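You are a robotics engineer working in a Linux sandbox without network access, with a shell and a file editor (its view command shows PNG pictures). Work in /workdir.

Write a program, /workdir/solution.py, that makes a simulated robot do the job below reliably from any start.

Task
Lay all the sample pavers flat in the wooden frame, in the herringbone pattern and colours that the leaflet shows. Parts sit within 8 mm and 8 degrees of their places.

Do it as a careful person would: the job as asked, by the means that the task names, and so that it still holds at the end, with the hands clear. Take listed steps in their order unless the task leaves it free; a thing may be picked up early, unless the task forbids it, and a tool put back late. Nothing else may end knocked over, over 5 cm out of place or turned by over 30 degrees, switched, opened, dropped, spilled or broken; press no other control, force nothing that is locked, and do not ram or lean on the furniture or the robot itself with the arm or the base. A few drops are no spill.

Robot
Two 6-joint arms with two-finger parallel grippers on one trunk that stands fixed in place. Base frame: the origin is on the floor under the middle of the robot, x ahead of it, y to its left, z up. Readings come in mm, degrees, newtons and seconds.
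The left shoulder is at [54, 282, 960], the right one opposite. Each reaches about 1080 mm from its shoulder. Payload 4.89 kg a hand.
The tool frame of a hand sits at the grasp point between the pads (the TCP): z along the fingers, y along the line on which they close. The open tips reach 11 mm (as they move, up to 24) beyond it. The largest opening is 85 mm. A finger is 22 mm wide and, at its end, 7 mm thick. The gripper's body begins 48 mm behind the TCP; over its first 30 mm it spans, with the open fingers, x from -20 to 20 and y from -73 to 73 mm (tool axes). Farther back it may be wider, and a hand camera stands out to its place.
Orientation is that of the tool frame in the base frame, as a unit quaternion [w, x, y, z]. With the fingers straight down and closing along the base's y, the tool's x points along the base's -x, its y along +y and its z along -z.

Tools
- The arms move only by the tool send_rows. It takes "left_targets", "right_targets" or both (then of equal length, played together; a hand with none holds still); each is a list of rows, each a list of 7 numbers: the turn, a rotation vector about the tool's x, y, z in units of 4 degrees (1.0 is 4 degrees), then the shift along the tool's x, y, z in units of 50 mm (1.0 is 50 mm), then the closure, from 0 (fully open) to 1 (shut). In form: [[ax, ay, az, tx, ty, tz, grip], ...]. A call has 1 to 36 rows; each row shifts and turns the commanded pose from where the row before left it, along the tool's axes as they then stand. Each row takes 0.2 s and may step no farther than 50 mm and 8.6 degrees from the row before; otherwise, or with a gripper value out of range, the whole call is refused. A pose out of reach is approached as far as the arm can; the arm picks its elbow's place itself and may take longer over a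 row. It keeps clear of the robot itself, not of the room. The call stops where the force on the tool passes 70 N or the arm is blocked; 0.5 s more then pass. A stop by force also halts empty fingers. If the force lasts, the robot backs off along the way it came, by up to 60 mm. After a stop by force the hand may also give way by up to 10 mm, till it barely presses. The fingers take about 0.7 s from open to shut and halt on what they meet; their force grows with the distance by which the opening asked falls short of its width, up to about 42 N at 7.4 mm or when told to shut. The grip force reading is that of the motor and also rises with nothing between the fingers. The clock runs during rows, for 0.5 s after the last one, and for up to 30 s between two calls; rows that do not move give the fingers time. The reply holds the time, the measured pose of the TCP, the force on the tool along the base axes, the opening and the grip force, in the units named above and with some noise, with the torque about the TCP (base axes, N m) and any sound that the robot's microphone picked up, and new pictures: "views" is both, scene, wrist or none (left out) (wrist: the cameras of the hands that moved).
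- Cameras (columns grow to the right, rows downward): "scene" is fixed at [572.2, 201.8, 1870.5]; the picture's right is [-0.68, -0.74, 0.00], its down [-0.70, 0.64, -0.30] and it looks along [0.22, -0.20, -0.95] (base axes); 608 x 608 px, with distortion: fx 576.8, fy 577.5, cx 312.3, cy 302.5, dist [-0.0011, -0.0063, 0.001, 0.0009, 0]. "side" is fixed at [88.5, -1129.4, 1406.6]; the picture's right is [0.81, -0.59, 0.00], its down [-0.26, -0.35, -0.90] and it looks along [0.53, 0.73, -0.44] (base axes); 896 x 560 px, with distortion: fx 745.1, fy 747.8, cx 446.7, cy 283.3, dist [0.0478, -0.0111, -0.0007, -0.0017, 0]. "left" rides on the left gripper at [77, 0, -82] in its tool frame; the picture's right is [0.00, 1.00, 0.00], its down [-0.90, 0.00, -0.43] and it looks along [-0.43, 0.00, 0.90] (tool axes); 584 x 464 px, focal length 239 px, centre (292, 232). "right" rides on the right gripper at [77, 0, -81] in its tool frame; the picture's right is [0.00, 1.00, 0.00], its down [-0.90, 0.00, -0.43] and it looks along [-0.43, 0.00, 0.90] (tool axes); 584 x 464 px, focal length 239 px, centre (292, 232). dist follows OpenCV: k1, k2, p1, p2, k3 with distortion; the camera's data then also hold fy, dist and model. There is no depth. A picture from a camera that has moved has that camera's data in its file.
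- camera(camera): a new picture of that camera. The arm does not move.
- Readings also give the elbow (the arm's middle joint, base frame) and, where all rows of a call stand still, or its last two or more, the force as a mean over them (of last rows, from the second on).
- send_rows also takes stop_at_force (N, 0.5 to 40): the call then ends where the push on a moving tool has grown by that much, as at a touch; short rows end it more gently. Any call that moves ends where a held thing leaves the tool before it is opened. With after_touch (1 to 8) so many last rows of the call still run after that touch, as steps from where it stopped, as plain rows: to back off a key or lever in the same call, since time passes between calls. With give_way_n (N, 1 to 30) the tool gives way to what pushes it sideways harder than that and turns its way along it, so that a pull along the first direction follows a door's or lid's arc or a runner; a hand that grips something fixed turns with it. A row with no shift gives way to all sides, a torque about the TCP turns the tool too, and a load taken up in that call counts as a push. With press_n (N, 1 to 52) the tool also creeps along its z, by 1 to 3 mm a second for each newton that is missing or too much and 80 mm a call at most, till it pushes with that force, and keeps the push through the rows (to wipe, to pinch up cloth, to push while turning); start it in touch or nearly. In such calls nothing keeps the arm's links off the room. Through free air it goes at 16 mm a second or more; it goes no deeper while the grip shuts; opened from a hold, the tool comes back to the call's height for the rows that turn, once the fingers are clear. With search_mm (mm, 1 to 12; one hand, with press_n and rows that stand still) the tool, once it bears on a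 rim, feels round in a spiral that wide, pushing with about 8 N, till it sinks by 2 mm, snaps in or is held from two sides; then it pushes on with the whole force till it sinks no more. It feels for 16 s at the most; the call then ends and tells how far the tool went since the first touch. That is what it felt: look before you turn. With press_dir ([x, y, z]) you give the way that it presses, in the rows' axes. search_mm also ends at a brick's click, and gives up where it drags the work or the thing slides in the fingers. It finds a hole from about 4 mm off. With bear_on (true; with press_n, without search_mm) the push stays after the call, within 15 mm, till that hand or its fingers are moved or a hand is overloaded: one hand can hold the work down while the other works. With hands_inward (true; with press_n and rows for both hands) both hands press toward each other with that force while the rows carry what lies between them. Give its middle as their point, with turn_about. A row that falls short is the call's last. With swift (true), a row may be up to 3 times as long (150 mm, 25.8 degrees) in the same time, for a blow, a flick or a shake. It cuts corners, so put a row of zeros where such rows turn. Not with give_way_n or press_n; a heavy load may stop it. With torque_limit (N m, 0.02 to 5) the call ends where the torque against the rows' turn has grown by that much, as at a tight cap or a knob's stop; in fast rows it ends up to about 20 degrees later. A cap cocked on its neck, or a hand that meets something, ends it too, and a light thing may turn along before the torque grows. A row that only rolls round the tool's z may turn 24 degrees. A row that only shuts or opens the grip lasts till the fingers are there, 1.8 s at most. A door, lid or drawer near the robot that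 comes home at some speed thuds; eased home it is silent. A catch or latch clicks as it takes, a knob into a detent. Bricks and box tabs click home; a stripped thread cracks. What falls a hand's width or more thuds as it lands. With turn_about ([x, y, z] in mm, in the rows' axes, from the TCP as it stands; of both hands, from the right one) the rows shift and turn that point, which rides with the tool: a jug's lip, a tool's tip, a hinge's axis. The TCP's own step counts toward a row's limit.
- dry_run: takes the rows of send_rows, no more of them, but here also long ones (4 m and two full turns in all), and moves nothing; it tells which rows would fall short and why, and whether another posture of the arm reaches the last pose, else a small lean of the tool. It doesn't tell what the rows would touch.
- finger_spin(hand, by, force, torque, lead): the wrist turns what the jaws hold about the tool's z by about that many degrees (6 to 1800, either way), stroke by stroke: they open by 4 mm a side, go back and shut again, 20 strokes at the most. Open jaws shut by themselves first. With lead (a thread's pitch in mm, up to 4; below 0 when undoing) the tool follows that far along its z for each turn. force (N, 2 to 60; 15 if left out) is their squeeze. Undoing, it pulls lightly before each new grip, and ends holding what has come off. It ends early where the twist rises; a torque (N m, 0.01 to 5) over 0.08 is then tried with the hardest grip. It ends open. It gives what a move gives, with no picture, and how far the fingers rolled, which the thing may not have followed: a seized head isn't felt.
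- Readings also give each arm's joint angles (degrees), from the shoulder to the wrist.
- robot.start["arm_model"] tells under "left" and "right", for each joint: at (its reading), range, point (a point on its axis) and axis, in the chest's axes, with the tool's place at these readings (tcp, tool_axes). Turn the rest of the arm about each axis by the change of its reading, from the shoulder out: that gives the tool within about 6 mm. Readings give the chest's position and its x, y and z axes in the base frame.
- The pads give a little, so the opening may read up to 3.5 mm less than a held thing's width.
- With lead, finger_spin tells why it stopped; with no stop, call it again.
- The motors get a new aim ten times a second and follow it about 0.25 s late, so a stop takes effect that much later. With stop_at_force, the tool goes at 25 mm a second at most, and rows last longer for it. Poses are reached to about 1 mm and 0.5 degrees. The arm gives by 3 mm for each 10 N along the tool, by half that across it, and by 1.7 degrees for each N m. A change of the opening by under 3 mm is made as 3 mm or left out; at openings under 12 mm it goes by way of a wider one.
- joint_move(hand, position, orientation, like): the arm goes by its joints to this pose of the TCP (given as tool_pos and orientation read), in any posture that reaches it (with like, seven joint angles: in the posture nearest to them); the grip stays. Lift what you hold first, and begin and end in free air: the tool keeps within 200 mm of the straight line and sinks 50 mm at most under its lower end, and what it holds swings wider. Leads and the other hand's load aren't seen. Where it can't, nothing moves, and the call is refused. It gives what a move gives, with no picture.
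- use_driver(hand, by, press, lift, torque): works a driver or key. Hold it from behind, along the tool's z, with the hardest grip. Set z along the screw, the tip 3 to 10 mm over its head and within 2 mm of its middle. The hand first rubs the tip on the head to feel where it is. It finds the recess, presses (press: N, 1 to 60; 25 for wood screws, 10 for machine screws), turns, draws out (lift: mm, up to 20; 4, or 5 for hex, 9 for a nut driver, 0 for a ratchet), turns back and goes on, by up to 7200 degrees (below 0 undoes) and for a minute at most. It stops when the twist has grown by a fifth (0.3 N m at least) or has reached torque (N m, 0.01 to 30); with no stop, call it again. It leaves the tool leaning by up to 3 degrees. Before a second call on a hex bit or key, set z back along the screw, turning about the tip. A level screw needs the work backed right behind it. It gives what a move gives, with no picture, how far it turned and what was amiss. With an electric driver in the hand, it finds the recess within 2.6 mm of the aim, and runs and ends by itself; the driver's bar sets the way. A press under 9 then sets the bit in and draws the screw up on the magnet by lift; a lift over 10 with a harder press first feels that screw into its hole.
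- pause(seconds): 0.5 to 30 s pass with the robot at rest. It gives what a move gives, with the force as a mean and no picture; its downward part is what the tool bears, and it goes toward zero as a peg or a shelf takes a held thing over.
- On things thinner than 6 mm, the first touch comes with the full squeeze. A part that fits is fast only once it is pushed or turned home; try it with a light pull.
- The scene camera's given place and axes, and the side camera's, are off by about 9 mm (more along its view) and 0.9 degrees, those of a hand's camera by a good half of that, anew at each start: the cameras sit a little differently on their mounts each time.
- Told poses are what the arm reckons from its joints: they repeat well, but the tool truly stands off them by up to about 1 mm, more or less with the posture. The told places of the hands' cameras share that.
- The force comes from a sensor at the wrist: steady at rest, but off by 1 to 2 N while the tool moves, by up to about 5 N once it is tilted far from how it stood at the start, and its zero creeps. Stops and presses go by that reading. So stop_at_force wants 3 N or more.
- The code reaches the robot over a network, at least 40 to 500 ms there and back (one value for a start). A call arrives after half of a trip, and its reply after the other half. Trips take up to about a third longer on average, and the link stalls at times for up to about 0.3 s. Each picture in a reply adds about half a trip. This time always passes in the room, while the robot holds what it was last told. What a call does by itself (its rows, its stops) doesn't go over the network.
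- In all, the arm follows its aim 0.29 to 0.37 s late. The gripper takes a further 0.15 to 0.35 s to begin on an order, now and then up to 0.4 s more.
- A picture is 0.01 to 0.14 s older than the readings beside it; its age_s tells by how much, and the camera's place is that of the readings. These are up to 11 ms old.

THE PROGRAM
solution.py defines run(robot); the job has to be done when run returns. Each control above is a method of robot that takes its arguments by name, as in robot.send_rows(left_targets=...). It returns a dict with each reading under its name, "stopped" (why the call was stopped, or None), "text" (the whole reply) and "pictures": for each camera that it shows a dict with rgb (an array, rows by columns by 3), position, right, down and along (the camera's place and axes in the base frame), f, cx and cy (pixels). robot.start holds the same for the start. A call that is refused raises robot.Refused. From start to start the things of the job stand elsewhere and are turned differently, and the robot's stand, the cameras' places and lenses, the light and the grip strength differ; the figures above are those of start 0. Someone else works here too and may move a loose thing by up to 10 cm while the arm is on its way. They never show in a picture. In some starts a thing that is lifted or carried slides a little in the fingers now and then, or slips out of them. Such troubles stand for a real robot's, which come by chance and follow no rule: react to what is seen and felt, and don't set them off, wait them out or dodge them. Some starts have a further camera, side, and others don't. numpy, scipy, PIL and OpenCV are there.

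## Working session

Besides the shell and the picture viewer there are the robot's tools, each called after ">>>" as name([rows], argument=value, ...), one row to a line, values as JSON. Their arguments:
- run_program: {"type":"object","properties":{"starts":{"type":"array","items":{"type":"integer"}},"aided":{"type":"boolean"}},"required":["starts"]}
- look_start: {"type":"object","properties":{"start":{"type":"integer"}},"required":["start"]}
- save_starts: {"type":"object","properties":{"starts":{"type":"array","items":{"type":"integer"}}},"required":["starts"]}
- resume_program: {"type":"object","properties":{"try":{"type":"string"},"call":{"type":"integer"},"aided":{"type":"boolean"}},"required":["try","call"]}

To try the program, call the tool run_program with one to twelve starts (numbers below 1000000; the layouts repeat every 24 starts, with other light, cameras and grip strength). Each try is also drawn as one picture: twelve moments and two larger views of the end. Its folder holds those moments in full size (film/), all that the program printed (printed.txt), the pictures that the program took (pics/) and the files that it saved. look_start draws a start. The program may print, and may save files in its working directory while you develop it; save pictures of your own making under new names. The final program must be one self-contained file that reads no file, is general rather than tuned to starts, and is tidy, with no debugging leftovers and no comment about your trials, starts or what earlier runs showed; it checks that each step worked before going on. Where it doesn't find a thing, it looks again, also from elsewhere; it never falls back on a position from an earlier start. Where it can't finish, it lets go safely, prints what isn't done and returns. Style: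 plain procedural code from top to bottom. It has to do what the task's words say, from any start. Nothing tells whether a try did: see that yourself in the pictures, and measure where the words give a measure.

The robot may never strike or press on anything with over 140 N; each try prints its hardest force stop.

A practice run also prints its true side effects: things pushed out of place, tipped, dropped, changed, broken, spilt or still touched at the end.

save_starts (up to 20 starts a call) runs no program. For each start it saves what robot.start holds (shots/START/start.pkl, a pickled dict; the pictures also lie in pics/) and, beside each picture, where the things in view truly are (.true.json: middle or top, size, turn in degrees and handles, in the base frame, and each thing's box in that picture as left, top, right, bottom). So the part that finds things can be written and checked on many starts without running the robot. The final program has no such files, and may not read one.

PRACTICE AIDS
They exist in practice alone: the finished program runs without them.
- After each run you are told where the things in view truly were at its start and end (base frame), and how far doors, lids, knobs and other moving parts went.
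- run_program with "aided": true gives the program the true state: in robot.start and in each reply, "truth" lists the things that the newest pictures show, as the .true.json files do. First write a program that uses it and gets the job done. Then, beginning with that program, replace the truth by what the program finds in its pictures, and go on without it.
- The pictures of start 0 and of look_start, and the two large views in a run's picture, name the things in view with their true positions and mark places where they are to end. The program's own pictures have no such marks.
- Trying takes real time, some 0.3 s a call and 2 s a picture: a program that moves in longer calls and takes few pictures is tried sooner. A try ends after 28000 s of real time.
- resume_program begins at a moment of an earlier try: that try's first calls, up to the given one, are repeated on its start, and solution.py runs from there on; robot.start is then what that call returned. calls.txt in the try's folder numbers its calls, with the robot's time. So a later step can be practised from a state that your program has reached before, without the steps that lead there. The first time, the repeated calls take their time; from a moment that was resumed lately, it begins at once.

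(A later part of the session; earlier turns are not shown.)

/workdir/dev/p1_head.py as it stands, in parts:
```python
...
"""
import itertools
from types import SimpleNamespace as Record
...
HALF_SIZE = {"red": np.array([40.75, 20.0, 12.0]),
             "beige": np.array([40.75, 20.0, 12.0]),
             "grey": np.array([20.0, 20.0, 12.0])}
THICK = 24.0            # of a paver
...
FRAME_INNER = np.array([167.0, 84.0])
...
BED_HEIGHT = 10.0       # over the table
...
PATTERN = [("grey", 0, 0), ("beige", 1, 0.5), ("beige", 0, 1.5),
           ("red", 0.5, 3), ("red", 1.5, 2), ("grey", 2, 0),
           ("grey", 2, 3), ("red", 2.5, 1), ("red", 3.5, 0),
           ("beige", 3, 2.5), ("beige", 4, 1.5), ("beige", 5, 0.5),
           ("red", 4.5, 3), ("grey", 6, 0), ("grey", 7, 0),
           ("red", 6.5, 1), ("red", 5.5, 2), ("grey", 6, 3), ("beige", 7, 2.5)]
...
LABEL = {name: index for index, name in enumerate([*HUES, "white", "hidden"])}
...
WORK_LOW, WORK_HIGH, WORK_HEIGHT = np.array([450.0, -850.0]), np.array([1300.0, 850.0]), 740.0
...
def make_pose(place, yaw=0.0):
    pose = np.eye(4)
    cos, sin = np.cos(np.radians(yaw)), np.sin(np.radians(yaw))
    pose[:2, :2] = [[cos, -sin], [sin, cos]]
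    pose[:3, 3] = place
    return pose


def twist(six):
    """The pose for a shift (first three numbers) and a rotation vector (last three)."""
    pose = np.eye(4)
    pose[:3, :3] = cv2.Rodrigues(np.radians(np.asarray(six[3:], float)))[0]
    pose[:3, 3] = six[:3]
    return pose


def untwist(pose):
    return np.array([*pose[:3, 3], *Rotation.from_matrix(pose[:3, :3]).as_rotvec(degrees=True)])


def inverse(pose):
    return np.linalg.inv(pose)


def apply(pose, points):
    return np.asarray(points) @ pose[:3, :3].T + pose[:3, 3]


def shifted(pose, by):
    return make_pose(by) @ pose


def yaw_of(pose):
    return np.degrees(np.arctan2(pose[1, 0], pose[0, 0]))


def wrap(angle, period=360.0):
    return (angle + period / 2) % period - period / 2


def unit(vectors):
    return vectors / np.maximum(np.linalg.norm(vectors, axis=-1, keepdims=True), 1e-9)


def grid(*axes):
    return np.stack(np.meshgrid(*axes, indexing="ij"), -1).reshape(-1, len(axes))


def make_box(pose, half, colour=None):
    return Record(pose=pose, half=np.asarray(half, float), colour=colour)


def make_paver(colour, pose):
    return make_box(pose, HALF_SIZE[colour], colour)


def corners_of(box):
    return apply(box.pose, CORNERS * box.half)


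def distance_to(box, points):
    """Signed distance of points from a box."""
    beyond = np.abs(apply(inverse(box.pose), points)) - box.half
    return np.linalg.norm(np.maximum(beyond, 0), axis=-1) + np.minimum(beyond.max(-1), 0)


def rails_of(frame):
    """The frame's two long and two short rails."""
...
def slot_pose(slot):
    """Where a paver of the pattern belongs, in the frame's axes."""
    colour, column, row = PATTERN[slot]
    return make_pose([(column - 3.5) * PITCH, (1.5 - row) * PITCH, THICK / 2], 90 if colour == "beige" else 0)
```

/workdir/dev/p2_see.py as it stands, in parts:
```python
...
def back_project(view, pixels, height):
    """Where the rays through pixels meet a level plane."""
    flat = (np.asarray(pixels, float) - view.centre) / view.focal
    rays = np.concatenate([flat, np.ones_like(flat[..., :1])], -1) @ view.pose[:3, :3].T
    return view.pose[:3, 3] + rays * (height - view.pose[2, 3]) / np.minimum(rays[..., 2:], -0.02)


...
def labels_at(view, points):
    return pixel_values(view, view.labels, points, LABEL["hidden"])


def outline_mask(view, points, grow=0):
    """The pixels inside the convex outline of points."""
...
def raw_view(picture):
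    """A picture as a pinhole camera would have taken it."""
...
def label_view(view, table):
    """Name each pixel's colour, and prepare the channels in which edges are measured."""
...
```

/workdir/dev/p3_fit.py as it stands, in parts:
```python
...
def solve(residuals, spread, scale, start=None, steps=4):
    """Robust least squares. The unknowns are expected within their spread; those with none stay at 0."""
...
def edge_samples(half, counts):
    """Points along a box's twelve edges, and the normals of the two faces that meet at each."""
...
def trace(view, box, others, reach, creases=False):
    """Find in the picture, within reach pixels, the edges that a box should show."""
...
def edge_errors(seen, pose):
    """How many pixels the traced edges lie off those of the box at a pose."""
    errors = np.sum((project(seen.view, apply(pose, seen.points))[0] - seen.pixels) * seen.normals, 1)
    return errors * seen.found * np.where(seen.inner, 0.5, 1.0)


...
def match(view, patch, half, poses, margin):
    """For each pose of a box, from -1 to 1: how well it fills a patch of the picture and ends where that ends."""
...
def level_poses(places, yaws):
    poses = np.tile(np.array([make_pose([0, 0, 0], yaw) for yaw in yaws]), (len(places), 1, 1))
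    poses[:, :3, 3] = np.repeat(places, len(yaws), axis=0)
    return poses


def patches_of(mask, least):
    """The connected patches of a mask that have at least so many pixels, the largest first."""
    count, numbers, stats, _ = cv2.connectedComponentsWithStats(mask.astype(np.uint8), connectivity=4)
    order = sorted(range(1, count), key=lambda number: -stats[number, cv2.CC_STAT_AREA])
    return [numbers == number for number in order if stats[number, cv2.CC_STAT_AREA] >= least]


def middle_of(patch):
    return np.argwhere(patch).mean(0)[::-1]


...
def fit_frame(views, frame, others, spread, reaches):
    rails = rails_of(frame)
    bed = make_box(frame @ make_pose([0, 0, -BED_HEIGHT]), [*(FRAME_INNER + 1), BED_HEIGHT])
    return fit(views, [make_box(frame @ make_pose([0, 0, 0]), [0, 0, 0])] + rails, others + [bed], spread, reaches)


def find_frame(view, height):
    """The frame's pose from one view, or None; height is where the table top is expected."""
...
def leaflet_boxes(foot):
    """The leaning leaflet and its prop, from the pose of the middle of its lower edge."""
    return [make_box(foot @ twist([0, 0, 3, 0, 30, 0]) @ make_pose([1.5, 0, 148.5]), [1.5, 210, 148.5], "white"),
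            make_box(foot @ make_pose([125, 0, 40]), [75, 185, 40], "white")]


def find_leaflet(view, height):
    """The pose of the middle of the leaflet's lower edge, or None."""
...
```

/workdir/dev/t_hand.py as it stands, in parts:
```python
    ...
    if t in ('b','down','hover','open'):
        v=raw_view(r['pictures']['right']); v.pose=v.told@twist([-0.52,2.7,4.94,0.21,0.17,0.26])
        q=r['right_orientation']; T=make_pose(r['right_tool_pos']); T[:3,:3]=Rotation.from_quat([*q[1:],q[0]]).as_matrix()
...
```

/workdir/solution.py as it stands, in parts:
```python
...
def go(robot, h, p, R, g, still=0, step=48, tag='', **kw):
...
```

View /workdir/v/a.png

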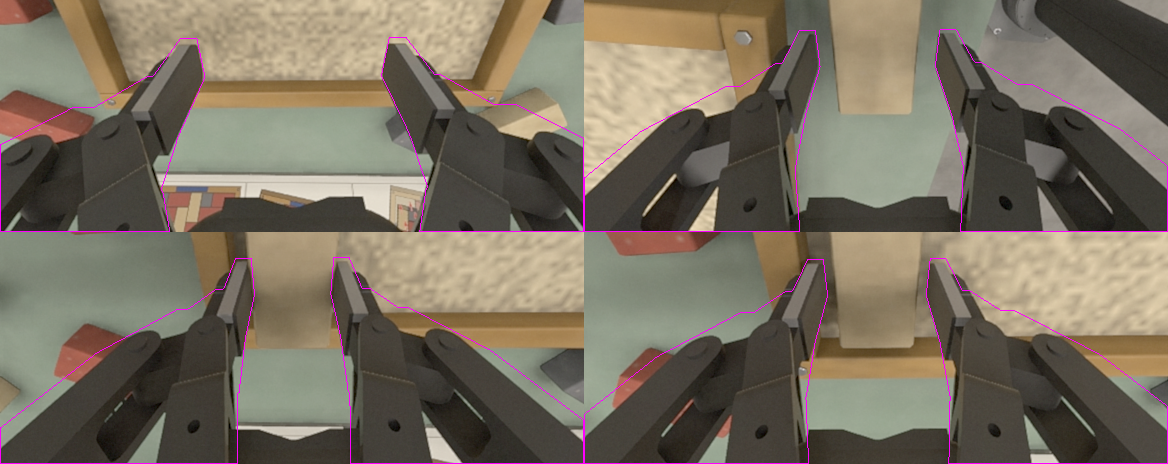

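```bash
cd /workdir; cat > dev/p4_hand.py <<'E'

# ---------------------------------------------------------------- the hand and the arm

ARM_LENGTH, ARM_OFFSET, WRIST_LINK, TOOL_LENGTH = 817.0, 134.0, 100.0, 242.0
WIDE, READY, RELEASE, SHUT = 85.0, 52.0, 47.0, 0.0       # openings of the gripper
FINGERS_DOWN = np.diag([-1.0, 1.0, -1.0, 1.0])


def tip_reach(width):
    """How far the fingertips stand beyond the TCP."""
    return np.interp(width, [0, 20, 40, 50, 60, 70, 85], [23.7, 23.7, 22.0, 20.5, 18.5, 16.0, 11.0])


def gripper_parts(width):
    """The corners of convex pieces that cover the gripper, in the tool's axes."""
    tip, inner = tip_reach(width), width / 2
    parts = [np.vstack([grid([-21, 21], [-36, 36], [-50, -85]), grid([-38, 38], [-20, 20], [-66, -85])])]
    for side in (-1, 1):
        parts += [grid([-11, 11], [side * inner, side * (inner + 7.5)], [tip, tip - 40]),
                  np.vstack([grid([-8, 8], [side * inner, side * (inner + 11)], [tip - 9]),
                             grid([-14, 14], [side * (inner - 1), side * (inner + 22)], [tip - 48])]),
                  np.vstack([grid([-20, 20], [side * (inner + 1), side * (inner + 15)], [tip - 44]),
                             grid([-14, 14], [side * (inner + 34)], [tip - 54]),
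                             grid([-20, 20], [side * 8, side * 68], [-85])])]
    return parts


@functools.lru_cache
def hand_points(width):
    """Points all over the hand with its camera, closest together on the pads, in the tool's axes."""
    tip, inner = tip_reach(width), width / 2
    pads = grid(np.linspace(-11, 11, 9), [-inner - 7.5, -inner, inner, inner + 7.5], [tip, tip - 7, tip - 16])
    camera = grid([40, 60, 85, 110], [-25, 0, 25], [-66, -95, -125])
    body = grid([-60, -30, 0, 30], [-45, 0, 45], [-90, -130, -170])
    return np.vstack([pads, camera, body, *gripper_parts(width)])


def tool_pose(place, yaw, lean=(0.0, 0.0)):
    """Fingers down and the camera behind, as seen along yaw; then tipped by the level rotation vector lean."""
    return twist([*place, *lean, 0]) @ make_pose([0, 0, 0], yaw) @ FINGERS_DOWN


def posture(arm, pose):
    """For a tool pose: the length that the arm has to spare, its heading, and the angle of its last joint."""
    fingers = pose[:3, 2]
    wrist = pose[:3, 3] - TOOL_LENGTH * fingers - arm.base
    heading = np.arctan2(wrist[1], wrist[0]) + arm.side * np.arcsin(min(1, ARM_OFFSET / np.hypot(*wrist[:2])))
    across = np.array([-np.sin(heading), np.cos(heading), 0])
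    outward = unit(np.cross(fingers, across))
    links = wrist - WRIST_LINK * outward
    spare = ARM_LENGTH - np.linalg.norm(links - (links @ across) * across)
    return spare, np.degrees(heading), np.degrees(np.arctan2(-pose[:3, 1] @ outward, -pose[:3, 0] @ outward))


def reachable(arm, pose, spare=4.0):
    left_over, _, roll = posture(arm, pose)
    return left_over >= spare and abs(roll) <= 168


def coordinates(arm, pose):
    """Place, yaw and lean of a tool pose, with the yaw inside the last joint's range."""
    axis = np.cross([0, 0, -1], pose[:3, 2])
    lean = unit(axis) * np.degrees(np.arctan2(np.linalg.norm(axis), -pose[2, 2]))
    _, heading, roll = posture(arm, pose)
    yaw = yaw_of(twist([0, 0, 0, *-lean]) @ pose @ FINGERS_DOWN)
    return np.array([*pose[:3, 3], heading + roll + wrap(yaw - heading - roll), *lean[:2]])


def path_through(arm, poses, stride):
    """The poses on straight lines from the arm's aim through the given ones, a row of send_rows apart."""
    marks = [coordinates(arm, pose) for pose in (arm.aim, *poses)]
    path = []
    for start, end in zip(marks, marks[1:]):
        change = end - start
        count = max(np.linalg.norm(change[:3]) / stride, (abs(change[3]) + np.linalg.norm(change[4:])) / 8, 1)
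        path += [tool_pose(mark[:3], mark[3], mark[4:]) for mark in np.linspace(start, end, int(np.ceil(count)) + 1)[1:]]
    return path


def take_readings(job, reply):
    for arm in job.arms:
        if arm.name + "_tool_pos" in reply:
            w, x, y, z = reply[arm.name + "_orientation"]
            told = make_pose(reply[arm.name + "_tool_pos"])
            told[:3, :3] = Rotation.from_quat([x, y, z, w]).as_matrix()
            arm.pose = shifted(told, arm.offset)
            arm.width = reply[arm.name + "_gripper_width"]


def move(job, arm, poses, opening=None, stride=48.0, rest=0, **options):
    """Move a hand through poses, then rest for some rows. Returns why it was stopped, or None.

    Rows count from the pose last commanded. That is kept as the arm's aim, and drawn toward the readings."""
    if opening is not None:
        arm.opening = opening
    closure = float(1 - arm.opening / WIDE)
    path = path_through(arm, poses, stride)
    path += [path[-1] if path else arm.aim] * rest
    for first in range(0, len(path), 36):
        part = path[first:first + 36]
        steps = [untwist(inverse(start) @ end) for start, end in zip([arm.aim] + part, part)]
        rows = [[*np.round(step[3:] / 4, 6).tolist(), *np.round(step[:3] / 50, 6).tolist(), closure] for step in steps]
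        reply = job.robot.send_rows(**{arm.name + "_targets": rows}, **options)
        take_readings(job, reply)
        miss = untwist(inverse(part[-1]) @ arm.pose)
        if reply["stopped"] or np.abs(miss).max() > 4:
            arm.aim, arm.readings = arm.pose, 1
            if reply["stopped"]:
                return reply["stopped"]
        else:
            arm.readings += 1
            arm.aim = part[-1] @ twist(miss * max(0.15, 1 / arm.readings))
    return None


def set_opening(job, arm, opening):
    return move(job, arm, [], opening, rest=1)


def feel_down(job, arm, pose, force=5.0):
    """Go slowly to a pose. Returns whether something was touched on the way."""
    return move(job, arm, [pose], stride=4.0, stop_at_force=force) is not None

E
cat > dev/p5_world.py <<'E'

# ---------------------------------------------------------------- what is where

class Stuck(Exception):
    """The job cannot be carried on."""


def laid_pavers(job):
    return [make_paver(PATTERN[slot][0], job.frame @ pose) for slot, pose in job.laid.items()]


def fixtures(job):
    """The frame with its bed, and the leaflet."""
    bed = make_box(job.frame @ make_pose([0, 0, -BED_HEIGHT]), [*FRAME_INNER, BED_HEIGHT], "sand")
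    return rails_of(job.frame) + [bed] + ([] if job.leaflet is None else leaflet_boxes(job.leaflet))


def things(job, but=None):
    return fixtures(job) + laid_pavers(job) + [paver for paver in job.loose if paver is not but]


def table_height(job):
    return job.frame[2, 3] - BED_HEIGHT


def clearance(points, boxes):
    """The least distance of points from boxes; the leaflet is given a wider berth."""
    low, high = points.min(0), points.max(0)
    least = 60.0
    for box in boxes:
        extent = np.abs(box.pose[:3, :3]) @ box.half + least + 10
        if (box.pose[:3, 3] + extent > low).all() and (box.pose[:3, 3] - extent < high).all():
            least = min(least, distance_to(box, points).min() - (10 if box.colour == "white" else 0))
    return least


def hand_clearance(job, pose, opening, boxes):
    points = apply(pose, hand_points(opening))
    return min(clearance(points, boxes), points[:, 2].min() - table_height(job))


def rim_points(paver):
    return apply(paver.pose, edge_samples(paver.half, (paver.half // 2.5).astype(int))[0])


def on_table(job, points, margin):
    return all(cv2.pointPolygonTest(job.outline, (float(x), float(y)), True) >= margin for x, y, _ in points)


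def table_hull(view):
    """The corners, in pixels, of the part of the table that a view shows."""
    green = cv2.morphologyEx(np.uint8(view.labels == LABEL["table"]), cv2.MORPH_OPEN, np.ones((5, 5)))
    patches = patches_of(green, 2500 if view.arm is None else 300)
    if not patches:
        return np.zeros((0, 2), np.int32)
    return cv2.convexHull(np.argwhere(np.any(patches, axis=0))[:, ::-1].astype(np.int32))[:, 0]


def look(job, arm=None):
    """A new view from an arm's camera, or from the scene camera."""
    name = "scene" if arm is None else arm.name
    view = raw_view(job.robot.camera(camera=name)["pictures"][name])
    view.arm = arm
    view.pose = shifted(view.told, np.zeros(3) if arm is None else arm.offset) @ twist(job.camera_error[name])
    if name not in job.table_colour:
        job.table_colour[name] = table_colour(view, job.frame)
    label_view(view, job.table_colour[name])
    if arm is not None:
        view.tool = arm.pose
        for part in gripper_parts(arm.width):
            view.labels[outline_mask(view, apply(arm.pose, part), 2 if arm.calibrated else 18)] = LABEL["hidden"]
    return view


def pavers_in(job, view):
    """The pavers that a view shows lying on the table."""
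    level = table_height(job)
    known = fixtures(job) + laid_pavers(job)
    unclear = np.any([outline_mask(view, corners_of(box), 2) for box in known], axis=0) | (view.labels == LABEL["hidden"])
    hull = table_hull(view)
    if len(hull) == 0:
        return []
    off_table = cv2.fillConvexPoly(np.ones(unclear.shape, np.uint8), hull, 0) > 0
    found = []
    for colour, half in HALF_SIZE.items():
        blind = unclear | off_table if colour == "grey" else unclear
        mask = cv2.morphologyEx(np.uint8((view.labels == LABEL[colour]) & ~blind), cv2.MORPH_OPEN, np.ones((4, 4))) > 0
        patch_image = cv2.GaussianBlur(np.float32(np.where(blind, 0.5, view.labels == LABEL[colour])), (0, 0), 1.0)
        patches = patches_of(mask, 100)
        while patches:
            patch = patches.pop()
            middle = back_project(view, middle_of(patch), level + THICK / 2)
            grain = np.linalg.norm(middle - view.pose[:3, 3]) / view.focal[0]
            if grain > 3.2 or patch.sum() * grain ** 2 < 1.6 * half[0] * half[1] or not on_table(job, [middle], -40):
                continue
            around = np.arange(-5, 6) * half[0] / 7
            poses = level_poses(middle + grid(around, around, [0]), np.arange(0, 90 if colour == "grey" else 180, 10))
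            pose = poses[match(view, patch_image, half, poses, 5).argmax()]
            around = np.arange(-2, 3) * 1.5
            poses = level_poses(pose[:3, 3] + grid(around, around, [0]), yaw_of(pose) + around * 2)
            scores = match(view, patch_image, half, poses, 3)
            if scores.max() < 0.45:
                continue
            paver = make_paver(colour, poses[scores.argmax()])
            paver.grain, paver.score = grain, scores.max()
            found.append(paver)
            rest = patch & ~outline_mask(view, corners_of(paver), 3)
            if rest.sum() < 0.8 * patch.sum():
                patches += patches_of(rest, 100)
    for paver in found:
        others = known + [other for other in found if other is not paver]
        reach = max(2.0, 3 / paver.grain)
        paver.pose, paver.share, paver.count = fit([view], [paver], others, [4, 4, 0, 0, 0, 6], (reach, 2, 1.5))
        paver.view = view
    return found


def overlap(first, second):
    return min(distance_to(first, second.pose[:3, 3]), distance_to(second, first.pose[:3, 3])) < 10


def note_pavers(job, view):
    """Bring the list of loose pavers up to date with a view."""
    found = pavers_in(job, view)
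    kept = []
    for paver in job.loose:
        again = [other for other in found if overlap(paver, other)]
        if again:
            same = again[0].colour == paver.colour and np.linalg.norm(again[0].pose[:3, 3] - paver.pose[:3, 3]) < 3 + 3 * again[0].grain
            if same and again[0].grain > max(1.5 * paver.grain, 1.2):
                found = [other for other in found if other is not again[0]]
                kept.append(paver)
        else:
            labels = labels_at(view, apply(paver.pose, grid(*np.linspace(-0.6, 0.6, 4) * paver.half[:, None])))
            if np.mean(labels == LABEL["table"]) < 0.5:
                kept.append(paver)
    job.loose = kept + found


def note_frame(job, view, held=()):
    """Follow the frame in a view. Returns whether it is where it was."""
    others = laid_pavers(job) + job.loose + list(held)
    frame, share, count = fit_frame([view], job.frame, others, [0.3, 0.3, 0.1, 0, 0, 0.05], (3, 1.5))
    report('frame', share, count, untwist(inverse(job.frame) @ frame))
    return share > 0.5 or count < 30


def note_laid(job, view, slots):
    """Measure how laid pavers lie. Returns the slots whose pavers the view confirms."""
    confirmed = []
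    for slot in slots:
        paver = make_paver(PATTERN[slot][0], job.frame @ job.laid[slot])
        others = fixtures(job) + [other for number, other in zip(job.laid, laid_pavers(job)) if number != slot]
        pose, share, count = fit([view], [paver], others, [1.5, 1.5, 0, 0, 0, 2], (4, 2, 1.5), creases=True)
        report('laid', slot, share, count, untwist(inverse(job.frame @ slot_pose(slot)) @ pose))
        confirmed.append(slot)
    return confirmed


# ---------------------------------------------------------------- getting about

def travel(job, arm, goal, opening=None, rest=0):
    """Go to a pose over all things and round the leaflet. Returns why the arm was stopped, or None."""
    opening = arm.opening if opening is None else opening
    boxes = things(job)
    if arm.held is None:
        points, gap = hand_points(opening), 25.0
    else:
        points, gap = np.vstack([hand_points(40.0), rim_points(arm.held)]), 12.0
    top = max(corners_of(box)[:, 2].max() for box in boxes if box.colour != "white")
    top = max(top, job.frame[2, 3] + THICK)

    def over(pose):
        pose = shifted(pose, [0, 0, max(0.0, top + gap - apply(pose, points)[:, 2].min())])
        for _ in range(10):
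            if posture(arm, pose)[0] < 2:
                pose = shifted(pose, unit((arm.base - pose[:3, 3]) * [1, 1, 0]) * 3)
        return pose

    start, end = over(arm.aim), over(goal)
    leaflet = [box for box in boxes if box.colour == "white"]
    best = None
    for back_first, back_last in sorted(itertools.product((0, 80, 200), repeat=2), key=sum):
        route = [start, shifted(start, [-back_first, 0, 0]), shifted(end, [-back_last, 0, 0]), end, goal]
        route = [pose for pose, last in zip(route, [arm.aim] + route) if pose is goal or np.abs(pose - last).max() > 1e-6]
        path = path_through(arm, route, 20.0)
        room = min(min(clearance(apply(pose, points), leaflet), posture(arm, pose)[0] + 1) for pose in path)
        if best is None or room > best[0]:
            best = room, route
        if room > 0:
            break
    return move(job, arm, best[1], opening, rest=rest)


def park(job, arm):
    if not arm.parked:
        home = tool_pose([380, 620 * arm.side, arm.base[2] + 40], 30 * arm.side)
        if job.frame is None:
            move(job, arm, [shifted(arm.aim, [0, 0, max(0.0, home[2, 3] - arm.aim[2, 3])]), home])
        else:
            travel(job, arm, home)
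        arm.parked = True


def bring(job, arm, goal, opening=None, rest=0):
    """Send the other arm aside, then travel."""
    for other in job.arms:
        if other is not arm:
            park(job, other)
    arm.parked = False
    return travel(job, arm, goal, opening, rest)


# ---------------------------------------------------------------- the survey

def calibrate(job, arm, first):
    """Find how a hand's camera truly sits, from views of the frame all round.

    The first arm also fixes where the frame is; the second one's readings get an offset to agree with that."""
    views = []
    for aside, ahead, height, yaw, lean in ((40, -10, 190, 0, (0, 0)), (110, -20, 90, 80, (0, 0)),
                                            (60, -70, 130, 150, (0, 0)), (60, -20, 110, -90, (0, 0)),
                                            (60, 30, 120, 0, (0, -25)), (120, -40, 110, 0, (-20, 0))):
        place = job.frame[:3, 3] + [ahead, aside * arm.side, height]
        pose = tool_pose(place, yaw * arm.side, (lean[0] * arm.side, lean[1]))
        while not reachable(arm, pose) or hand_clearance(job, pose, WIDE, things(job)) < 15:
            pose = shifted(pose, [-10, 0, 0])
            if pose[0, 3] < WORK_LOW[0]:
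                raise Stuck("the frame is out of reach")
        bring(job, arm, pose, WIDE, rest=2)
        views.append(look(job, arm))

    def settle(values):
        for view in views:
            view.pose = shifted(view.told, np.zeros(3) if first else values[6:9]) @ twist(values[:6])
        return shifted(start, values[6:9]) @ make_pose([0, 0, 0], values[9]) if first else start

    start = job.frame
    if first:
        start = fit_frame(views[:1], start, [], [20, 20, 20, 0, 0, 3], (20, 14, 8, 4))[0]
    values = np.zeros(10)
    for reach in (12, 8, 5, 3, 2, 1.5):
        frame = settle(values)
        rails = rails_of(frame)
        bed = make_box(frame @ make_pose([0, 0, -BED_HEIGHT]), [*(FRAME_INNER + 1), BED_HEIGHT])
        traces = [(trace(view, rail, [bed] + [other for other in rails if other is not rail], reach), inverse(frame) @ rail.pose)
                  for view in views for rail in rails]
        traces = [(seen, mount) for seen, mount in traces if len(seen.points)]

        def residuals(trial):
            pose = settle(trial)
            return np.concatenate([edge_errors(seen, pose @ mount) for seen, mount in traces])

        values = solve(residuals, [5, 5, 5, 0.6, 0.6, 0.6] + ([10, 10, 10, 2] if first else [2, 2, 2, 0]), 0.2 * reach, values, 3)
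    share = np.mean(np.concatenate([seen.found for seen, _ in traces]) & (np.abs(residuals(values)) < 0.8))
    report('calibrated', arm.name, values, share, np.median(np.abs(residuals(values))))
    if share < 0.6:
        return False
    job.frame = settle(values)
    job.camera_error[arm.name], arm.calibrated = values[:6], True
    if not first:
        arm.offset = values[6:9]
        arm.pose, arm.aim = shifted(arm.pose, arm.offset), shifted(arm.aim, arm.offset)
    return True


def survey(job):
    for arm in job.arms:
        park(job, arm)
    scene = look(job)
    job.frame = find_frame(scene, WORK_HEIGHT)
    if job.frame is None:
        raise Stuck("the frame is not found")
    job.leaflet = find_leaflet(scene, table_height(job))
    for arm in job.arms:
        if not calibrate(job, arm, arm is job.arms[0]):
            raise Stuck("the frame cannot be measured")
    seen = fit_frame([scene], find_frame(scene, table_height(job)), [], [10, 10, 10, 1, 1, 2], (3, 2))[0]
    job.camera_error["scene"] = untwist(inverse(scene.told) @ job.frame @ inverse(seen) @ scene.pose)
    scene.pose = scene.told @ twist(job.camera_error["scene"])
    job.leaflet = find_leaflet(scene, table_height(job))
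    job.outline = cv2.convexHull(np.float32(back_project(scene, table_hull(scene), table_height(job))[:, :2]))
    note_pavers(job, scene)
    report('survey', job.frame[:3, 3], yaw_of(job.frame), job.camera_error['scene'], len(job.loose))

E
cat > dev/p6_act.py <<'E'

# ---------------------------------------------------------------- planning

GRIP_DEPTH = 9.0        # how far down a paver's sides the fingertips go
LOOK_HEIGHT = 55.0      # of the hand over a grip, for the close look


def turns_of(colour):
    """The turns that leave a paver looking the same."""
    return (0, 90, 180, 270) if colour == "grey" else (0, 180)


def grip_mount():
    """A held paver's pose in the tool's axes."""
    return inverse(tool_pose([0, 0, THICK / 2 - GRIP_DEPTH + tip_reach(40)], 0))


def grip_for(job, arm, paver, boxes, spare=6.0, room=2.5):
    """The tool pose with which an arm best takes a paver by its upper edge, or None."""
    options = []
    for turn in turns_of(paver.colour):
        pose = paver.pose @ make_pose([0, 0, 0], turn) @ inverse(grip_mount())
        if reachable(arm, pose, spare):
            free = hand_clearance(job, pose, READY, boxes)
            if free >= room:
                options.append((abs(posture(arm, pose)[2]) - 20 * min(free, 8), turn, pose))
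    return min(options)[2] if options else None


def setting_poses(job, arm, target, colour, mount):
    """The tool poses with which an arm can set a held paver down at a target."""
    leaflet = [box for box in fixtures(job) if box.colour == "white"]
    poses = [target @ make_pose([0, 0, 0], turn) @ inverse(mount) for turn in turns_of(colour)]
    poses = [pose for pose in poses if reachable(arm, pose) and reachable(arm, shifted(pose, [0, 0, 40]), 2)
             and hand_clearance(job, pose, READY, leaflet) > 0]
    return sorted(poses, key=lambda pose: abs(posture(arm, pose)[2]))


def arms_for(job, slot):
    return [arm for arm in job.arms
            if setting_poses(job, arm, job.frame @ slot_pose(slot), PATTERN[slot][0], grip_mount())]


def pressing_pose(job, arm, places, boxes):
    """A tool pose, as little leaned as will do, with which shut fingertips can press on all the given places."""
    heading = np.arctan2(*(places[0] - arm.base)[1::-1])
    for lean in range(0, 50, 5):
        for roll in (0, 40, -40, 155, -155, 90, -90, 130, -130):
            pose = tool_pose([0, 0, 0], np.degrees(heading) + 8 * arm.side + roll, lean * np.array([np.sin(heading), -np.cos(heading)]))
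            pads = apply(pose, grid([-11, 11], [-7.5, 7.5], [tip_reach(SHUT)]))
            lowest = pads[pads[:, 2] < pads[:, 2].min() + 0.5].mean(0)
            poses = [shifted(pose, place - lowest) for place in places]
            if all(reachable(arm, trial, 8) and hand_clearance(job, shifted(trial, [0, 0, 6]), SHUT, boxes) > 3 for trial in poses):
                return poses[0]
    return None


def drag_for(job, paver, wanted):
    """The shortest straight slide after which a paver can be gripped, best by a wanted arm: arm, tool pose, shift."""
    boxes = things(job, but=paver)
    rim = rim_points(paver)
    room = min(clearance(rim, boxes) - 0.5, 6.0)
    options = []
    for angle in np.radians(np.arange(0, 360, 10)):
        for length in range(10, 330, 10):
            shift = length * np.array([np.cos(angle), np.sin(angle), 0])
            moved = make_paver(paver.colour, shifted(paver.pose, shift))
            if clearance(rim + shift, boxes) < room or not on_table(job, corners_of(moved), 5) \
                    or options and length > min(options, key=lambda option: option[0])[0] + 60:
                break
            able = [arm for arm in job.arms if grip_for(job, arm, moved, boxes, 18.0, 7.0) is not None]
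            if able:
                useful = any(arm is other for arm in able for other in wanted)
                options.append((length + (0 if useful else 200), shift))
                if useful:
                    break
    top = paver.pose[:3, 3] + [0, 0, THICK / 2]
    for _, shift in sorted(options, key=lambda option: option[0])[:8]:
        for arm in sorted(job.arms, key=lambda arm: np.linalg.norm(top - arm.base)):
            pose = pressing_pose(job, arm, top + np.outer(np.linspace(0, 1, 5), shift), boxes)
            if pose is not None:
                return arm, pose, shift
    return None


def free_place(job, arm, takers):
    """A tool pose that sets the held paver on a free part of the table, where one of the takers can grip it."""
    boxes = things(job)
    level = table_height(job) + THICK / 2
    spots = grid(np.arange(WORK_LOW[0], WORK_HIGH[0], 12.0), np.arange(WORK_LOW[1], WORK_HIGH[1], 12.0), [level])
    spots = spots[np.min([distance_to(box, spots) for box in boxes], axis=0) > 36]
    spots = spots[np.any([np.linalg.norm((spots - taker.base)[:, :2], axis=1) < 910 for taker in takers], axis=0)]
    spots = spots[np.linalg.norm((spots - arm.base)[:, :2], axis=1) < 910]
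    for room in (25.0, 16.0):
        for spot in spots[np.argsort(np.linalg.norm(spots - arm.pose[:3, 3], axis=1))]:
            for yaw in (90, 0, 45, 135):
                paver = make_paver(arm.held.colour, make_pose(spot, yaw))
                if on_table(job, corners_of(paver), room) and clearance(rim_points(paver), boxes) > room \
                        and any(grip_for(job, taker, paver, boxes, 14.0, 6.0) is not None for taker in takers):
                    for pose in setting_poses(job, arm, paver.pose, paver.colour, arm.held.pose):
                        if hand_clearance(job, pose, READY, boxes) > 4:
                            return pose
    return None


def next_plan(job, slot):
    """What to do next for a slot: which paver, which arm, its tool pose, and the shift if it is to be slid."""
    colour = PATTERN[slot][0]
    pavers = [paver for paver in job.loose if paver.colour == colour]
    slots = [number for number in range(slot, len(PATTERN)) if PATTERN[number][0] == colour and number not in job.laid]
    if not pavers:
        return None
    layers = [arms_for(job, number) for number in slots]
    grips = [{arm.name: grip_for(job, arm, paver, things(job, but=paver)) for arm in job.arms} for paver in pavers]
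    costs = np.zeros((len(pavers), len(slots)))
    for (i, paver), (j, arms) in itertools.product(enumerate(pavers), enumerate(layers)):
        nearest = min(job.arms, key=lambda arm: np.linalg.norm(paver.pose[:3, 3] - arm.base))
        if not any(grips[i][arm.name] is not None for arm in arms):
            grippable = any(grip is not None for grip in grips[i].values())
            costs[i, j] = 3.0 if grippable or all(arm is not nearest for arm in arms) else 0.3 * (j == 0)
        if j == 0:
            costs[i, j] += np.linalg.norm(paver.pose[:3, 3] - job.frame[:3, 3]) / 5000 - 0.2 * (paver.view is job.view) - 100

    def total(i):
        rest = np.delete(np.delete(costs, i, 0), 0, 1)
        return costs[i, 0] + rest[linear_sum_assignment(rest)].sum()

    for i in sorted(range(len(pavers)), key=total):
        able = [arm for arm in job.arms if grips[i][arm.name] is not None]
        if able:
            arm = min(able, key=lambda arm: (all(arm is not other for other in layers[0]), arm.parked))
            return Record(paver=pavers[i], arm=arm, pose=grips[i][arm.name], shift=None)
        drag = drag_for(job, pavers[i], layers[0])
        if drag is not None:
            return Record(paver=pavers[i], arm=drag[0], pose=drag[1], shift=drag[2])
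    return None


# ---------------------------------------------------------------- handling

def holding(arm):
    return 34 < arm.width < 46


def look_closely(job, plan):
    """Look at the plan's paver from just above it."""
    arm, pose = plan.arm, shifted(plan.pose, [0, 0, LOOK_HEIGHT])
    while not reachable(arm, pose, 2) and posture(arm, pose)[0] < 2:
        pose = shifted(pose, unit((arm.base - pose[:3, 3]) * [1, 1, 0]) * 3)
    bring(job, arm, pose, WIDE, rest=2)
    job.view = look(job, arm)
    note_pavers(job, job.view)


def slide(job, plan):
    """Press lightly on a paver's top with shut fingers and draw it along the table."""
    arm = plan.arm
    bring(job, arm, shifted(plan.pose, [0, 0, 8]), SHUT, rest=2)
    if feel_down(job, arm, shifted(plan.pose, [0, 0, -6]), 4.0):
        down = (arm.aim[:3, :3].T @ [0, 0, -1]).tolist()
        move(job, arm, [shifted(arm.aim, plan.shift)], stride=8.0, press_n=6, press_dir=down)
        plan.paver.pose = shifted(plan.paver.pose, plan.shift)
    move(job, arm, [shifted(arm.aim, [0, 0, 25])])


def measure_held(job, arm, view):
    """Measure how the paver lies in the fingers."""
    paver = make_paver(arm.held.colour, view.tool @ arm.held.pose)
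    pose, share, count = fit([view], [paver], [], [3, 0.5, 1, 0.3, 1, 0.5], (6, 3, 1.5), creases=True)
    report('held', share, count, untwist(inverse(paver.pose) @ pose))
    if share > 0.6:
        arm.held.pose = inverse(view.tool) @ pose
    return share > 0.6


def pick(job, plan):
    """Take a paver by its upper edge and lift it. Returns whether it is held."""
    arm = plan.arm
    move(job, arm, [shifted(plan.pose, [0, 0, GRIP_DEPTH + 14])], READY, rest=1)
    if feel_down(job, arm, plan.pose):
        move(job, arm, [shifted(arm.aim, [0, 0, 30])])
        return False
    set_opening(job, arm, SHUT)
    if not holding(arm):
        set_opening(job, arm, READY)
        move(job, arm, [shifted(arm.aim, [0, 0, 30])])
        return False
    job.loose = [paver for paver in job.loose if paver is not plan.paver]
    mount = grip_mount()
    mount[[0, 2], 3] = apply(inverse(arm.pose), plan.paver.pose[:3, 3])[[0, 2]]
    arm.held = make_paver(plan.paver.colour, mount)
    move(job, arm, [shifted(arm.aim, [0, 0, THICK + BED_HEIGHT + 12])], rest=2)
    if holding(arm):
        measure_held(job, arm, look(job, arm))
    return still_held(job, arm)


def still_held(job, arm):
    if not holding(arm):
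        report('LOST', arm.pose[:3, 3])
        arm.held = None
        job.lost = arm.pose[:3, 3]
    return arm.held is not None


def put_aside(job, arm, takers):
    pose = free_place(job, arm, takers)
    if pose is None:
        raise Stuck("there is no free place on the table")
    bring(job, arm, shifted(pose, [0, 0, 12]))
    if not still_held(job, arm):
        return
    feel_down(job, arm, shifted(pose, [0, 0, -6]), 4.0)
    paver = make_paver(arm.held.colour, make_pose(pose[:3, 3] * [1, 1, 0] + [0, 0, table_height(job) + THICK / 2], yaw_of(pose)))
    paver.grain, paver.view = 3.0, None
    job.loose.append(paver)
    let_go(job, arm, READY)
    move(job, arm, [shifted(arm.aim, [0, 0, 30])])


def let_go(job, arm, opening):
    set_opening(job, arm, opening)
    arm.held = None


def lay(job, arm, slot):
    """Lower the held paver into its slot and let it go. Returns whether it was let go there."""
    colour = arm.held.colour
    target = job.frame @ slot_pose(slot)
    pose = setting_poses(job, arm, target, colour, arm.held.pose)[0]
    turn = inverse(target) @ pose @ arm.held.pose
    bring(job, arm, shifted(pose, [0, 0, THICK + 6]), rest=2)
    if not still_held(job, arm):
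        return False
    view = look(job, arm)
    measure_held(job, arm, view)
    note_frame(job, view, [make_paver(colour, view.tool @ arm.held.pose)])
    pose = target @ turn @ inverse(arm.held.pose)
    move(job, arm, [shifted(pose, [0, 0, THICK + 4])], rest=1)
    height = next(height for height in np.arange(0.5, THICK, 0.5)
                  if min(hand_clearance(job, shifted(pose, [0, 0, height]), opening, things(job)) for opening in (40.0, RELEASE)) >= 2)
    if feel_down(job, arm, shifted(pose, [0, 0, height])):
        report('TOUCH', slot, arm.pose[2, 3] - pose[2, 3], height)
        if arm.pose[2, 3] - pose[2, 3] > height + 2:
            move(job, arm, [shifted(pose, [0, 0, THICK + 6])])
            return False
    released = inverse(job.frame) @ arm.pose @ arm.held.pose @ inverse(turn)
    report('release', slot, height, untwist(inverse(slot_pose(slot)) @ released))
    let_go(job, arm, RELEASE)
    job.laid[slot] = make_pose([*released[:2, 3], THICK / 2], yaw_of(released))
    move(job, arm, [shifted(arm.aim, [0, 0, 10])])
    travel(job, arm, shifted(pose, [0, 0, 55]), WIDE, rest=3)
    job.view = look(job, arm)
    note_frame(job, job.view)
    note_laid(job, job.view, [slot])
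    return True


# ---------------------------------------------------------------- the job

def new_job(robot):
    start = robot.start
    arms = [Record(name=name, side=side, base=np.add(start["chest position"], start["arm_model"][name]["point"][0]),
                   offset=np.zeros(3), opening=WIDE, readings=1, held=None, parked=False, calibrated=False)
            for name, side in (("right", -1), ("left", 1))]
    job = Record(robot=robot, arms=arms, frame=None, leaflet=None, outline=None, loose=[], laid={}, view=None, lost=None,
                 table_colour={}, camera_error={name: np.zeros(6) for name in ("left", "right", "scene")})
    take_readings(job, start)
    for arm in arms:
        arm.aim = arm.pose
    return job


def work(job):
    survey(job)
    for _ in range(150):
        slot = next((slot for slot in range(len(PATTERN)) if slot not in job.laid), None)
        if slot is None:
            return
        plan = next_plan(job, slot)
        if plan is None:
            raise Stuck("no paver")
        arm = plan.arm
        if job.view is None or plan.paver.view is not job.view or job.view.arm is not arm or plan.paver.grain > 1.0 \
                or np.linalg.norm((plan.pose - arm.aim)[:2, 3]) > 40 or np.abs(plan.pose - arm.aim)[:3, :3].max() > 0.5:
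            look_closely(job, plan)
            continue
        job.view = None
        report('plan', slot, arm.name, plan.paver.colour, plan.paver.pose[:3, 3], yaw_of(plan.paver.pose), plan.paver.score, plan.paver.share, plan.shift)
        if plan.shift is not None:
            slide(job, plan)
        elif pick(job, plan):
            layers = arms_for(job, slot)
            if any(arm is other for other in layers):
                for _ in range(3):
                    if arm.held is None or lay(job, arm, slot):
                        break
            if arm.held is not None:
                put_aside(job, arm, layers)
        if job.lost is not None:
            raise Stuck("lost")


def run(robot):
    job = new_job(robot)
    try:
        work(job)
    except Stuck as reason:
        print("Not done:", reason)
    for arm in job.arms:
        park(job, arm)
E
sed -i 's/^import itertools/import functools\nimport itertools/' dev/p1_head.py
cat > dev/dbg.py <<'E'

# ---- development logging
import pickle as _pk, time as _tm, traceback as _tb, copy as _cp
np.set_printoptions(precision=2, suppress=True, linewidth=220)
_LOG = []; _J = {}
def report(*a):
    print('[%d]' % _J.get('n', 0), *[round(float(x), 2) if isinstance(x, (float, np.floating)) else x for x in a])
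class _Spy:
    def __init__(s, r): s._r = r; s.start = r.start; s.Refused = r.Refused
    def __getattr__(s, n):
        def f(**k):
            r = getattr(s._r, n)(**k); _J['n'] = _J.get('n', 0) + 1; _J['truth'] = r.get('truth', _J.get('truth')); _J['t'] = r.get('time', _J.get('t'))
            if n == 'camera': _J['pic'] = r['pictures'][k['camera']]
            if r.get('stopped') and 'as much as was asked' not in r['stopped']: report('STOPPED', r['stopped'][:200])
            for line in r['text'].split('\n'):
                if any(w in line for w in ('sound', 'thud', 'heard', 'short')): report('TEXT', line[:200])
            return r
        return f
_look = look
def look(job, arm=None):
    v = _look(job, arm)
    st = {k: _cp.deepcopy(x) for k, x in vars(job).items() if k not in ('robot', 'view', 'loose')}
    st['loose'] = [Record(**{k: _cp.deepcopy(x) if k != 'view' else None for k, x in vars(p).items()}) for p in job.loose]
    pic = dict(_J['pic']); pic['rgb'] = cv2.imencode('.png', np.ascontiguousarray(pic['rgb']))[1]
    _LOG.append(dict(n=_J['n'], who=_tb.extract_stack()[-2].name, arm=arm and arm.name, pic=pic, job=st, truth=_J.get('truth')))
    return v
_run = run
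def run(robot):
    t = _tm.time(); c = _tm.process_time()
    try: _run(_Spy(robot))
    finally:
        _pk.dump(_LOG, open('log.pkl', 'wb')); print('real %.0f cpu %.0f robot %.0f' % (_tm.time() - t, _tm.process_time() - c, _J.get('t') or 0))
E
cat > dev/build.sh <<'E'
cd /workdir; cat dev/p[1-9]_*.py dev/dbg.py $1 > solution.py; python3 -m py_compile solution.py
E
sh dev/build.sh
```

```text
(no output)
```

>>> run_program(starts=[0], aided=true)

```text
start 0: the program ran to its end; ended at 50 s after 21 calls; force stops 0; side effects: none; picture: runs/005_start0/film.png
truly, at the start (base frame, mm): grey half paver middle [948.0, 73.0, 752.0], turned 56.0 degrees; beige paver middle [643.0, -220.0, 752.0], turned 96.0 degrees; beige paver middle [939.0, 178.0, 752.0], turned -51.0 degrees; grey half paver middle [620.0, 159.0, 752.0], turned -6.0 degrees; red paver middle [935.0, -323.0, 752.0], turned 58.0 degrees; red paver middle [721.0, 222.0, 752.0], turned 104.0 degrees; red paver middle [743.0, 363.0, 752.0], turned 100.0 degrees; red paver middle [766.0, -289.0, 752.0], turned -176.0 degrees; grey half paver middle [752.0, -450.0, 752.0], turned 76.0 degrees; beige paver middle [956.0, -475.0, 752.0], turned 21.0 degrees; beige paver middle [845.0, 280.0, 752.0], turned -112.0 degrees; beige paver middle [733.0, -548.0, 752.0], turned 24.0 degrees; grey half paver middle [789.0, 169.0, 752.0], turned -82.0 degrees; grey half paver middle [636.0, 85.0, 752.0], turned -51.0 degrees; red paver middle [1072.0, 386.0, 752.0], turned -40.0 degrees; red paver middle [650.0, -335.0, 752.0], turned 16.0 degrees
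truly, at the end (base frame, mm): grey half paver middle [948.0, 73.0, 752.0], turned 56.0 degrees; beige paver middle [643.0, -220.0, 752.0], turned 96.0 degrees; beige paver middle [939.0, 178.0, 752.0], turned -51.0 degrees; grey half paver middle [620.0, 159.0, 752.0], turned -6.0 degrees; red paver middle [935.0, -323.0, 752.0], turned 58.0 degrees; red paver middle [721.0, 222.0, 752.0], turned 104.0 degrees; red paver middle [743.0, 363.0, 752.0], turned 100.0 degrees; red paver middle [766.0, -289.0, 752.0], turned -176.0 degrees; grey half paver middle [752.0, -450.0, 752.0], turned 76.0 degrees; beige paver middle [956.0, -475.0, 752.0], turned 21.0 degrees; beige paver middle [845.0, 280.0, 752.0], turned -112.0 degrees; beige paver middle [733.0, -548.0, 752.0], turned 24.0 degrees; grey half paver middle [789.0, 169.0, 752.0], turned -82.0 degrees; grey half paver middle [636.0, 85.0, 752.0], turned -51.0 degrees; red paver middle [1072.0, 386.0, 752.0], turned -40.0 degrees; red paver middle [650.0, -335.0, 752.0], turned 16.0 degrees
[15] calibrated right [-0.22  2.39  4.76  0.13  0.08  0.26  3.98  0.96 -3.57 -0.17] 0.87 0.23
Not done: the frame is out of reach
real 37 cpu 2 robot 50
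```

```bash
cd /workdir; cut -c1-200 $(ls -d runs/* | tail -1)/printed.txt | sed 's/  */ /g' | head -70
```

```text
[15] calibrated right [-0.22 2.39 4.76 0.13 0.08 0.26 3.98 0.96 -3.57 -0.17] 0.87 0.23
Not done: the frame is out of reach
real 37 cpu 2 robot 50
```

```bash
cd /workdir; python3 - <<'E'
s=open('dev/p5_world.py').read()
s=s.replace("(110, -20, 90, 80, (0, 0))","(110, -20, 90, 90, (0, 0))").replace("(60, -70, 130, 150, (0, 0)), (60, -20, 110, -90, (0, 0))","(60, -70, 130, -170, (0, 0)), (60, -20, 110, -90, (0, 0))")
open('dev/p5_world.py','w').write(s)
E
sh dev/build.sh
```

```text
(no output)
```

>>> run_program(starts=[0], aided=true)

```text
start 0: the program ran to its end; ended at 1115 s after 752 calls; force stops 0; side effects: none; picture: runs/006_start0/film.png
truly, at the start (base frame, mm): grey half paver middle [948.0, 73.0, 752.0], turned 56.0 degrees; beige paver middle [643.0, -220.0, 752.0], turned 96.0 degrees; beige paver middle [939.0, 178.0, 752.0], turned -51.0 degrees; grey half paver middle [620.0, 159.0, 752.0], turned -6.0 degrees; red paver middle [935.0, -323.0, 752.0], turned 58.0 degrees; red paver middle [721.0, 222.0, 752.0], turned 104.0 degrees; red paver middle [743.0, 363.0, 752.0], turned 100.0 degrees; red paver middle [766.0, -289.0, 752.0], turned -176.0 degrees; grey half paver middle [752.0, -450.0, 752.0], turned 76.0 degrees; beige paver middle [956.0, -475.0, 752.0], turned 21.0 degrees; beige paver middle [845.0, 280.0, 752.0], turned -112.0 degrees; beige paver middle [733.0, -548.0, 752.0], turned 24.0 degrees; grey half paver middle [789.0, 169.0, 752.0], turned -82.0 degrees; grey half paver middle [636.0, 85.0, 752.0], turned -51.0 degrees; red paver middle [1072.0, 386.0, 752.0], turned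 -40.0 degrees; red paver middle [650.0, -335.0, 752.0], turned 16.0 degrees
truly, at the end (base frame, mm): grey half paver middle [733.0, -154.0, 762.0], turned 90.0 degrees; beige paver middle [836.0, 53.0, 762.0], turned 178.0 degrees; beige paver middle [795.0, 95.0, 762.0], turned -1.0 degrees; grey half paver middle [732.0, 13.0, 762.0], turned 1.0 degrees; red paver middle [857.0, -50.0, 762.0], turned 89.0 degrees; red paver middle [774.0, 35.0, 762.0], turned 89.0 degrees; red paver middle [817.0, -9.0, 762.0], turned 88.0 degrees; red paver middle [733.0, 75.0, 762.0], turned -90.0 degrees; grey half paver middle [856.0, -154.0, 762.0], turned 90.0 degrees; beige paver middle [836.0, -113.0, 762.0], turned 0.0 degrees; beige paver middle [753.0, -30.0, 762.0], turned 179.0 degrees; beige paver middle [754.0, -194.0, 762.0], turned 1.0 degrees; grey half paver middle [858.0, 11.0, 762.0], turned -1.0 degrees; grey half paver middle [857.0, 96.0, 762.0], turned -1.0 degrees; red paver middle [774.0, -133.0, 762.0], turned -90.0 degrees; red paver middle [816.0, -175.0, 762.0], turned 90.0 degrees
53] held 0.99 97 [ 0.17  0.12 -1.   -0.02 -0.43 -0.03]
[655] held 0.86 100 [-0.71 -0.79 -0.11 -0.02 -0.68 -0.11]
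[655] frame 0.85 236 [-0.01  0.06 -0.08  0.    0.   -0.02]
[657] TOUCH 15 21.6 10.0
[660] held 0.87 100 [ 0.16  0.12 -0.39  0.06 -0.11  0.07]
[660] frame 0.81 236 [-0.07 -0.08 -0.16  0.    0.   -0.04]
[662] TOUCH 15 20.71 9.5
[665] held 0.89 100 [-0.11 -0.04 -0.19  0.08  0.08  0.06]
[665] frame 0.78 236 [-0.19 -0.2  -0.2   0.    0.   -0.02]
[667] TOUCH 15 19.93 9.5
[674] plan 15 right red [ 810.66 -285.76  750.57] 0.1 1.0 0.81 None
[679] held 1.0 98 [ 0.59 -0.09 -1.32 -0.15 -0.6   0.02]
[681] held 0.87 99 [-1.29 -0.54  0.35 -0.07 -0.36 -0.01]
[681] frame 0.87 236 [-0.11 -0.05 -0.01  0.    0.   -0.02]
[683] TOUCH 15 20.94 10.0
[686] held 0.92 100 [ 0.19 -0.02 -0.1   0.03 -0.05  0.1 ]
[686] frame 0.78 236 [-0.07 -0.24 -0.05  0.    0.   -0.01]
[688] release 15 10.0 [ 0.26  0.24 10.54 -0.05  0.12 -0.01]
[692] frame 0.88 237 [-0.15 -0.29 -0.25  0.    0.   -0.01]
[692] laid 15 0.59 94 [ 0.99  0.36  0.    0.    0.   -0.03]
[695] plan 16 left red [1073.4   386.56  750.57] 140.09 1.0 0.57 [-108.33   19.1     0.  ]
[701] plan 16 left red [969.51 403.81 750.57] 140.09 1.0 0.78 None
[706] held 0.99 96 [ 0.61  0.12 -0.55 -0.11 -0.55 -0.21]
[708] held 0.93 96 [ 0.   -0.51 -0.71  0.01 -0.43  0.35]
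[708] frame 0.99 154 [-0.    0.07 -0.15  0.    0.    0.04]
[710] release 16 12.0 [-0.23  0.14 11.54 -0.02 -0.25  0.35]
[714] frame 0.95 173 [0.09 0.24 0.07 0.   0.   0.07]
[714] laid 16 0.64 86 [-0.55 -0.2   0.    0.    0.    0.25]
[716] plan 17 left grey [949.19  73.3  750.57] 57.69 1.0 0.68 [-17.36  98.48   0.  ]
[722] plan 17 left grey [933.34 169.83 750.57] 56.4 1.0 0.69 None
[727] held 0.78 59 [ 0.73  0.13 -0.88  0.06  2.25 -0.21]
[729] held 0.9 61 [-0.23 -0.16 -0.51 -0.08 -3.1  -0.06]
[729] frame 0.85 237 [-0.08  0.89  0.07  0.    0.   -0.  ]
[731] release 17 11.5 [ 0.6   0.34  9.61  0.04  0.32 -0.1 ]
[735] frame 0.91 264 [-0.33  0.98 -0.1   0.    0.   -0.  ]
[735] laid 17 0.74 65 [ 0.18  0.97  0.    0.    0.   -0.85]
[738] plan 18 right beige [ 734.14 -548.25  750.57] 24.01 1.0 0.9 None
[743] held 0.94 99 [-0.09 -0.18 -0.99  0.1  -0.78 -0.27]
[745] held 0.93 99 [-0.21  0.43 -0.11 -0.21 -0.04 -0.04]
[745] frame 0.47 191 [-0.24  0.16 -0.05  0.    0.    0.05]
[747] release 18 10.0 [ 0.42 -0.36 10.21 -0.11 -0.36 -0.03]
[751] frame 0.72 233 [-0.39  0.5  -0.19  0.    0.    0.02]
[751] laid 18 0.51 109 [ 0.22 -0.68  0.    0.    0.   -1.13]
real 896 cpu 28 robot 1115
```

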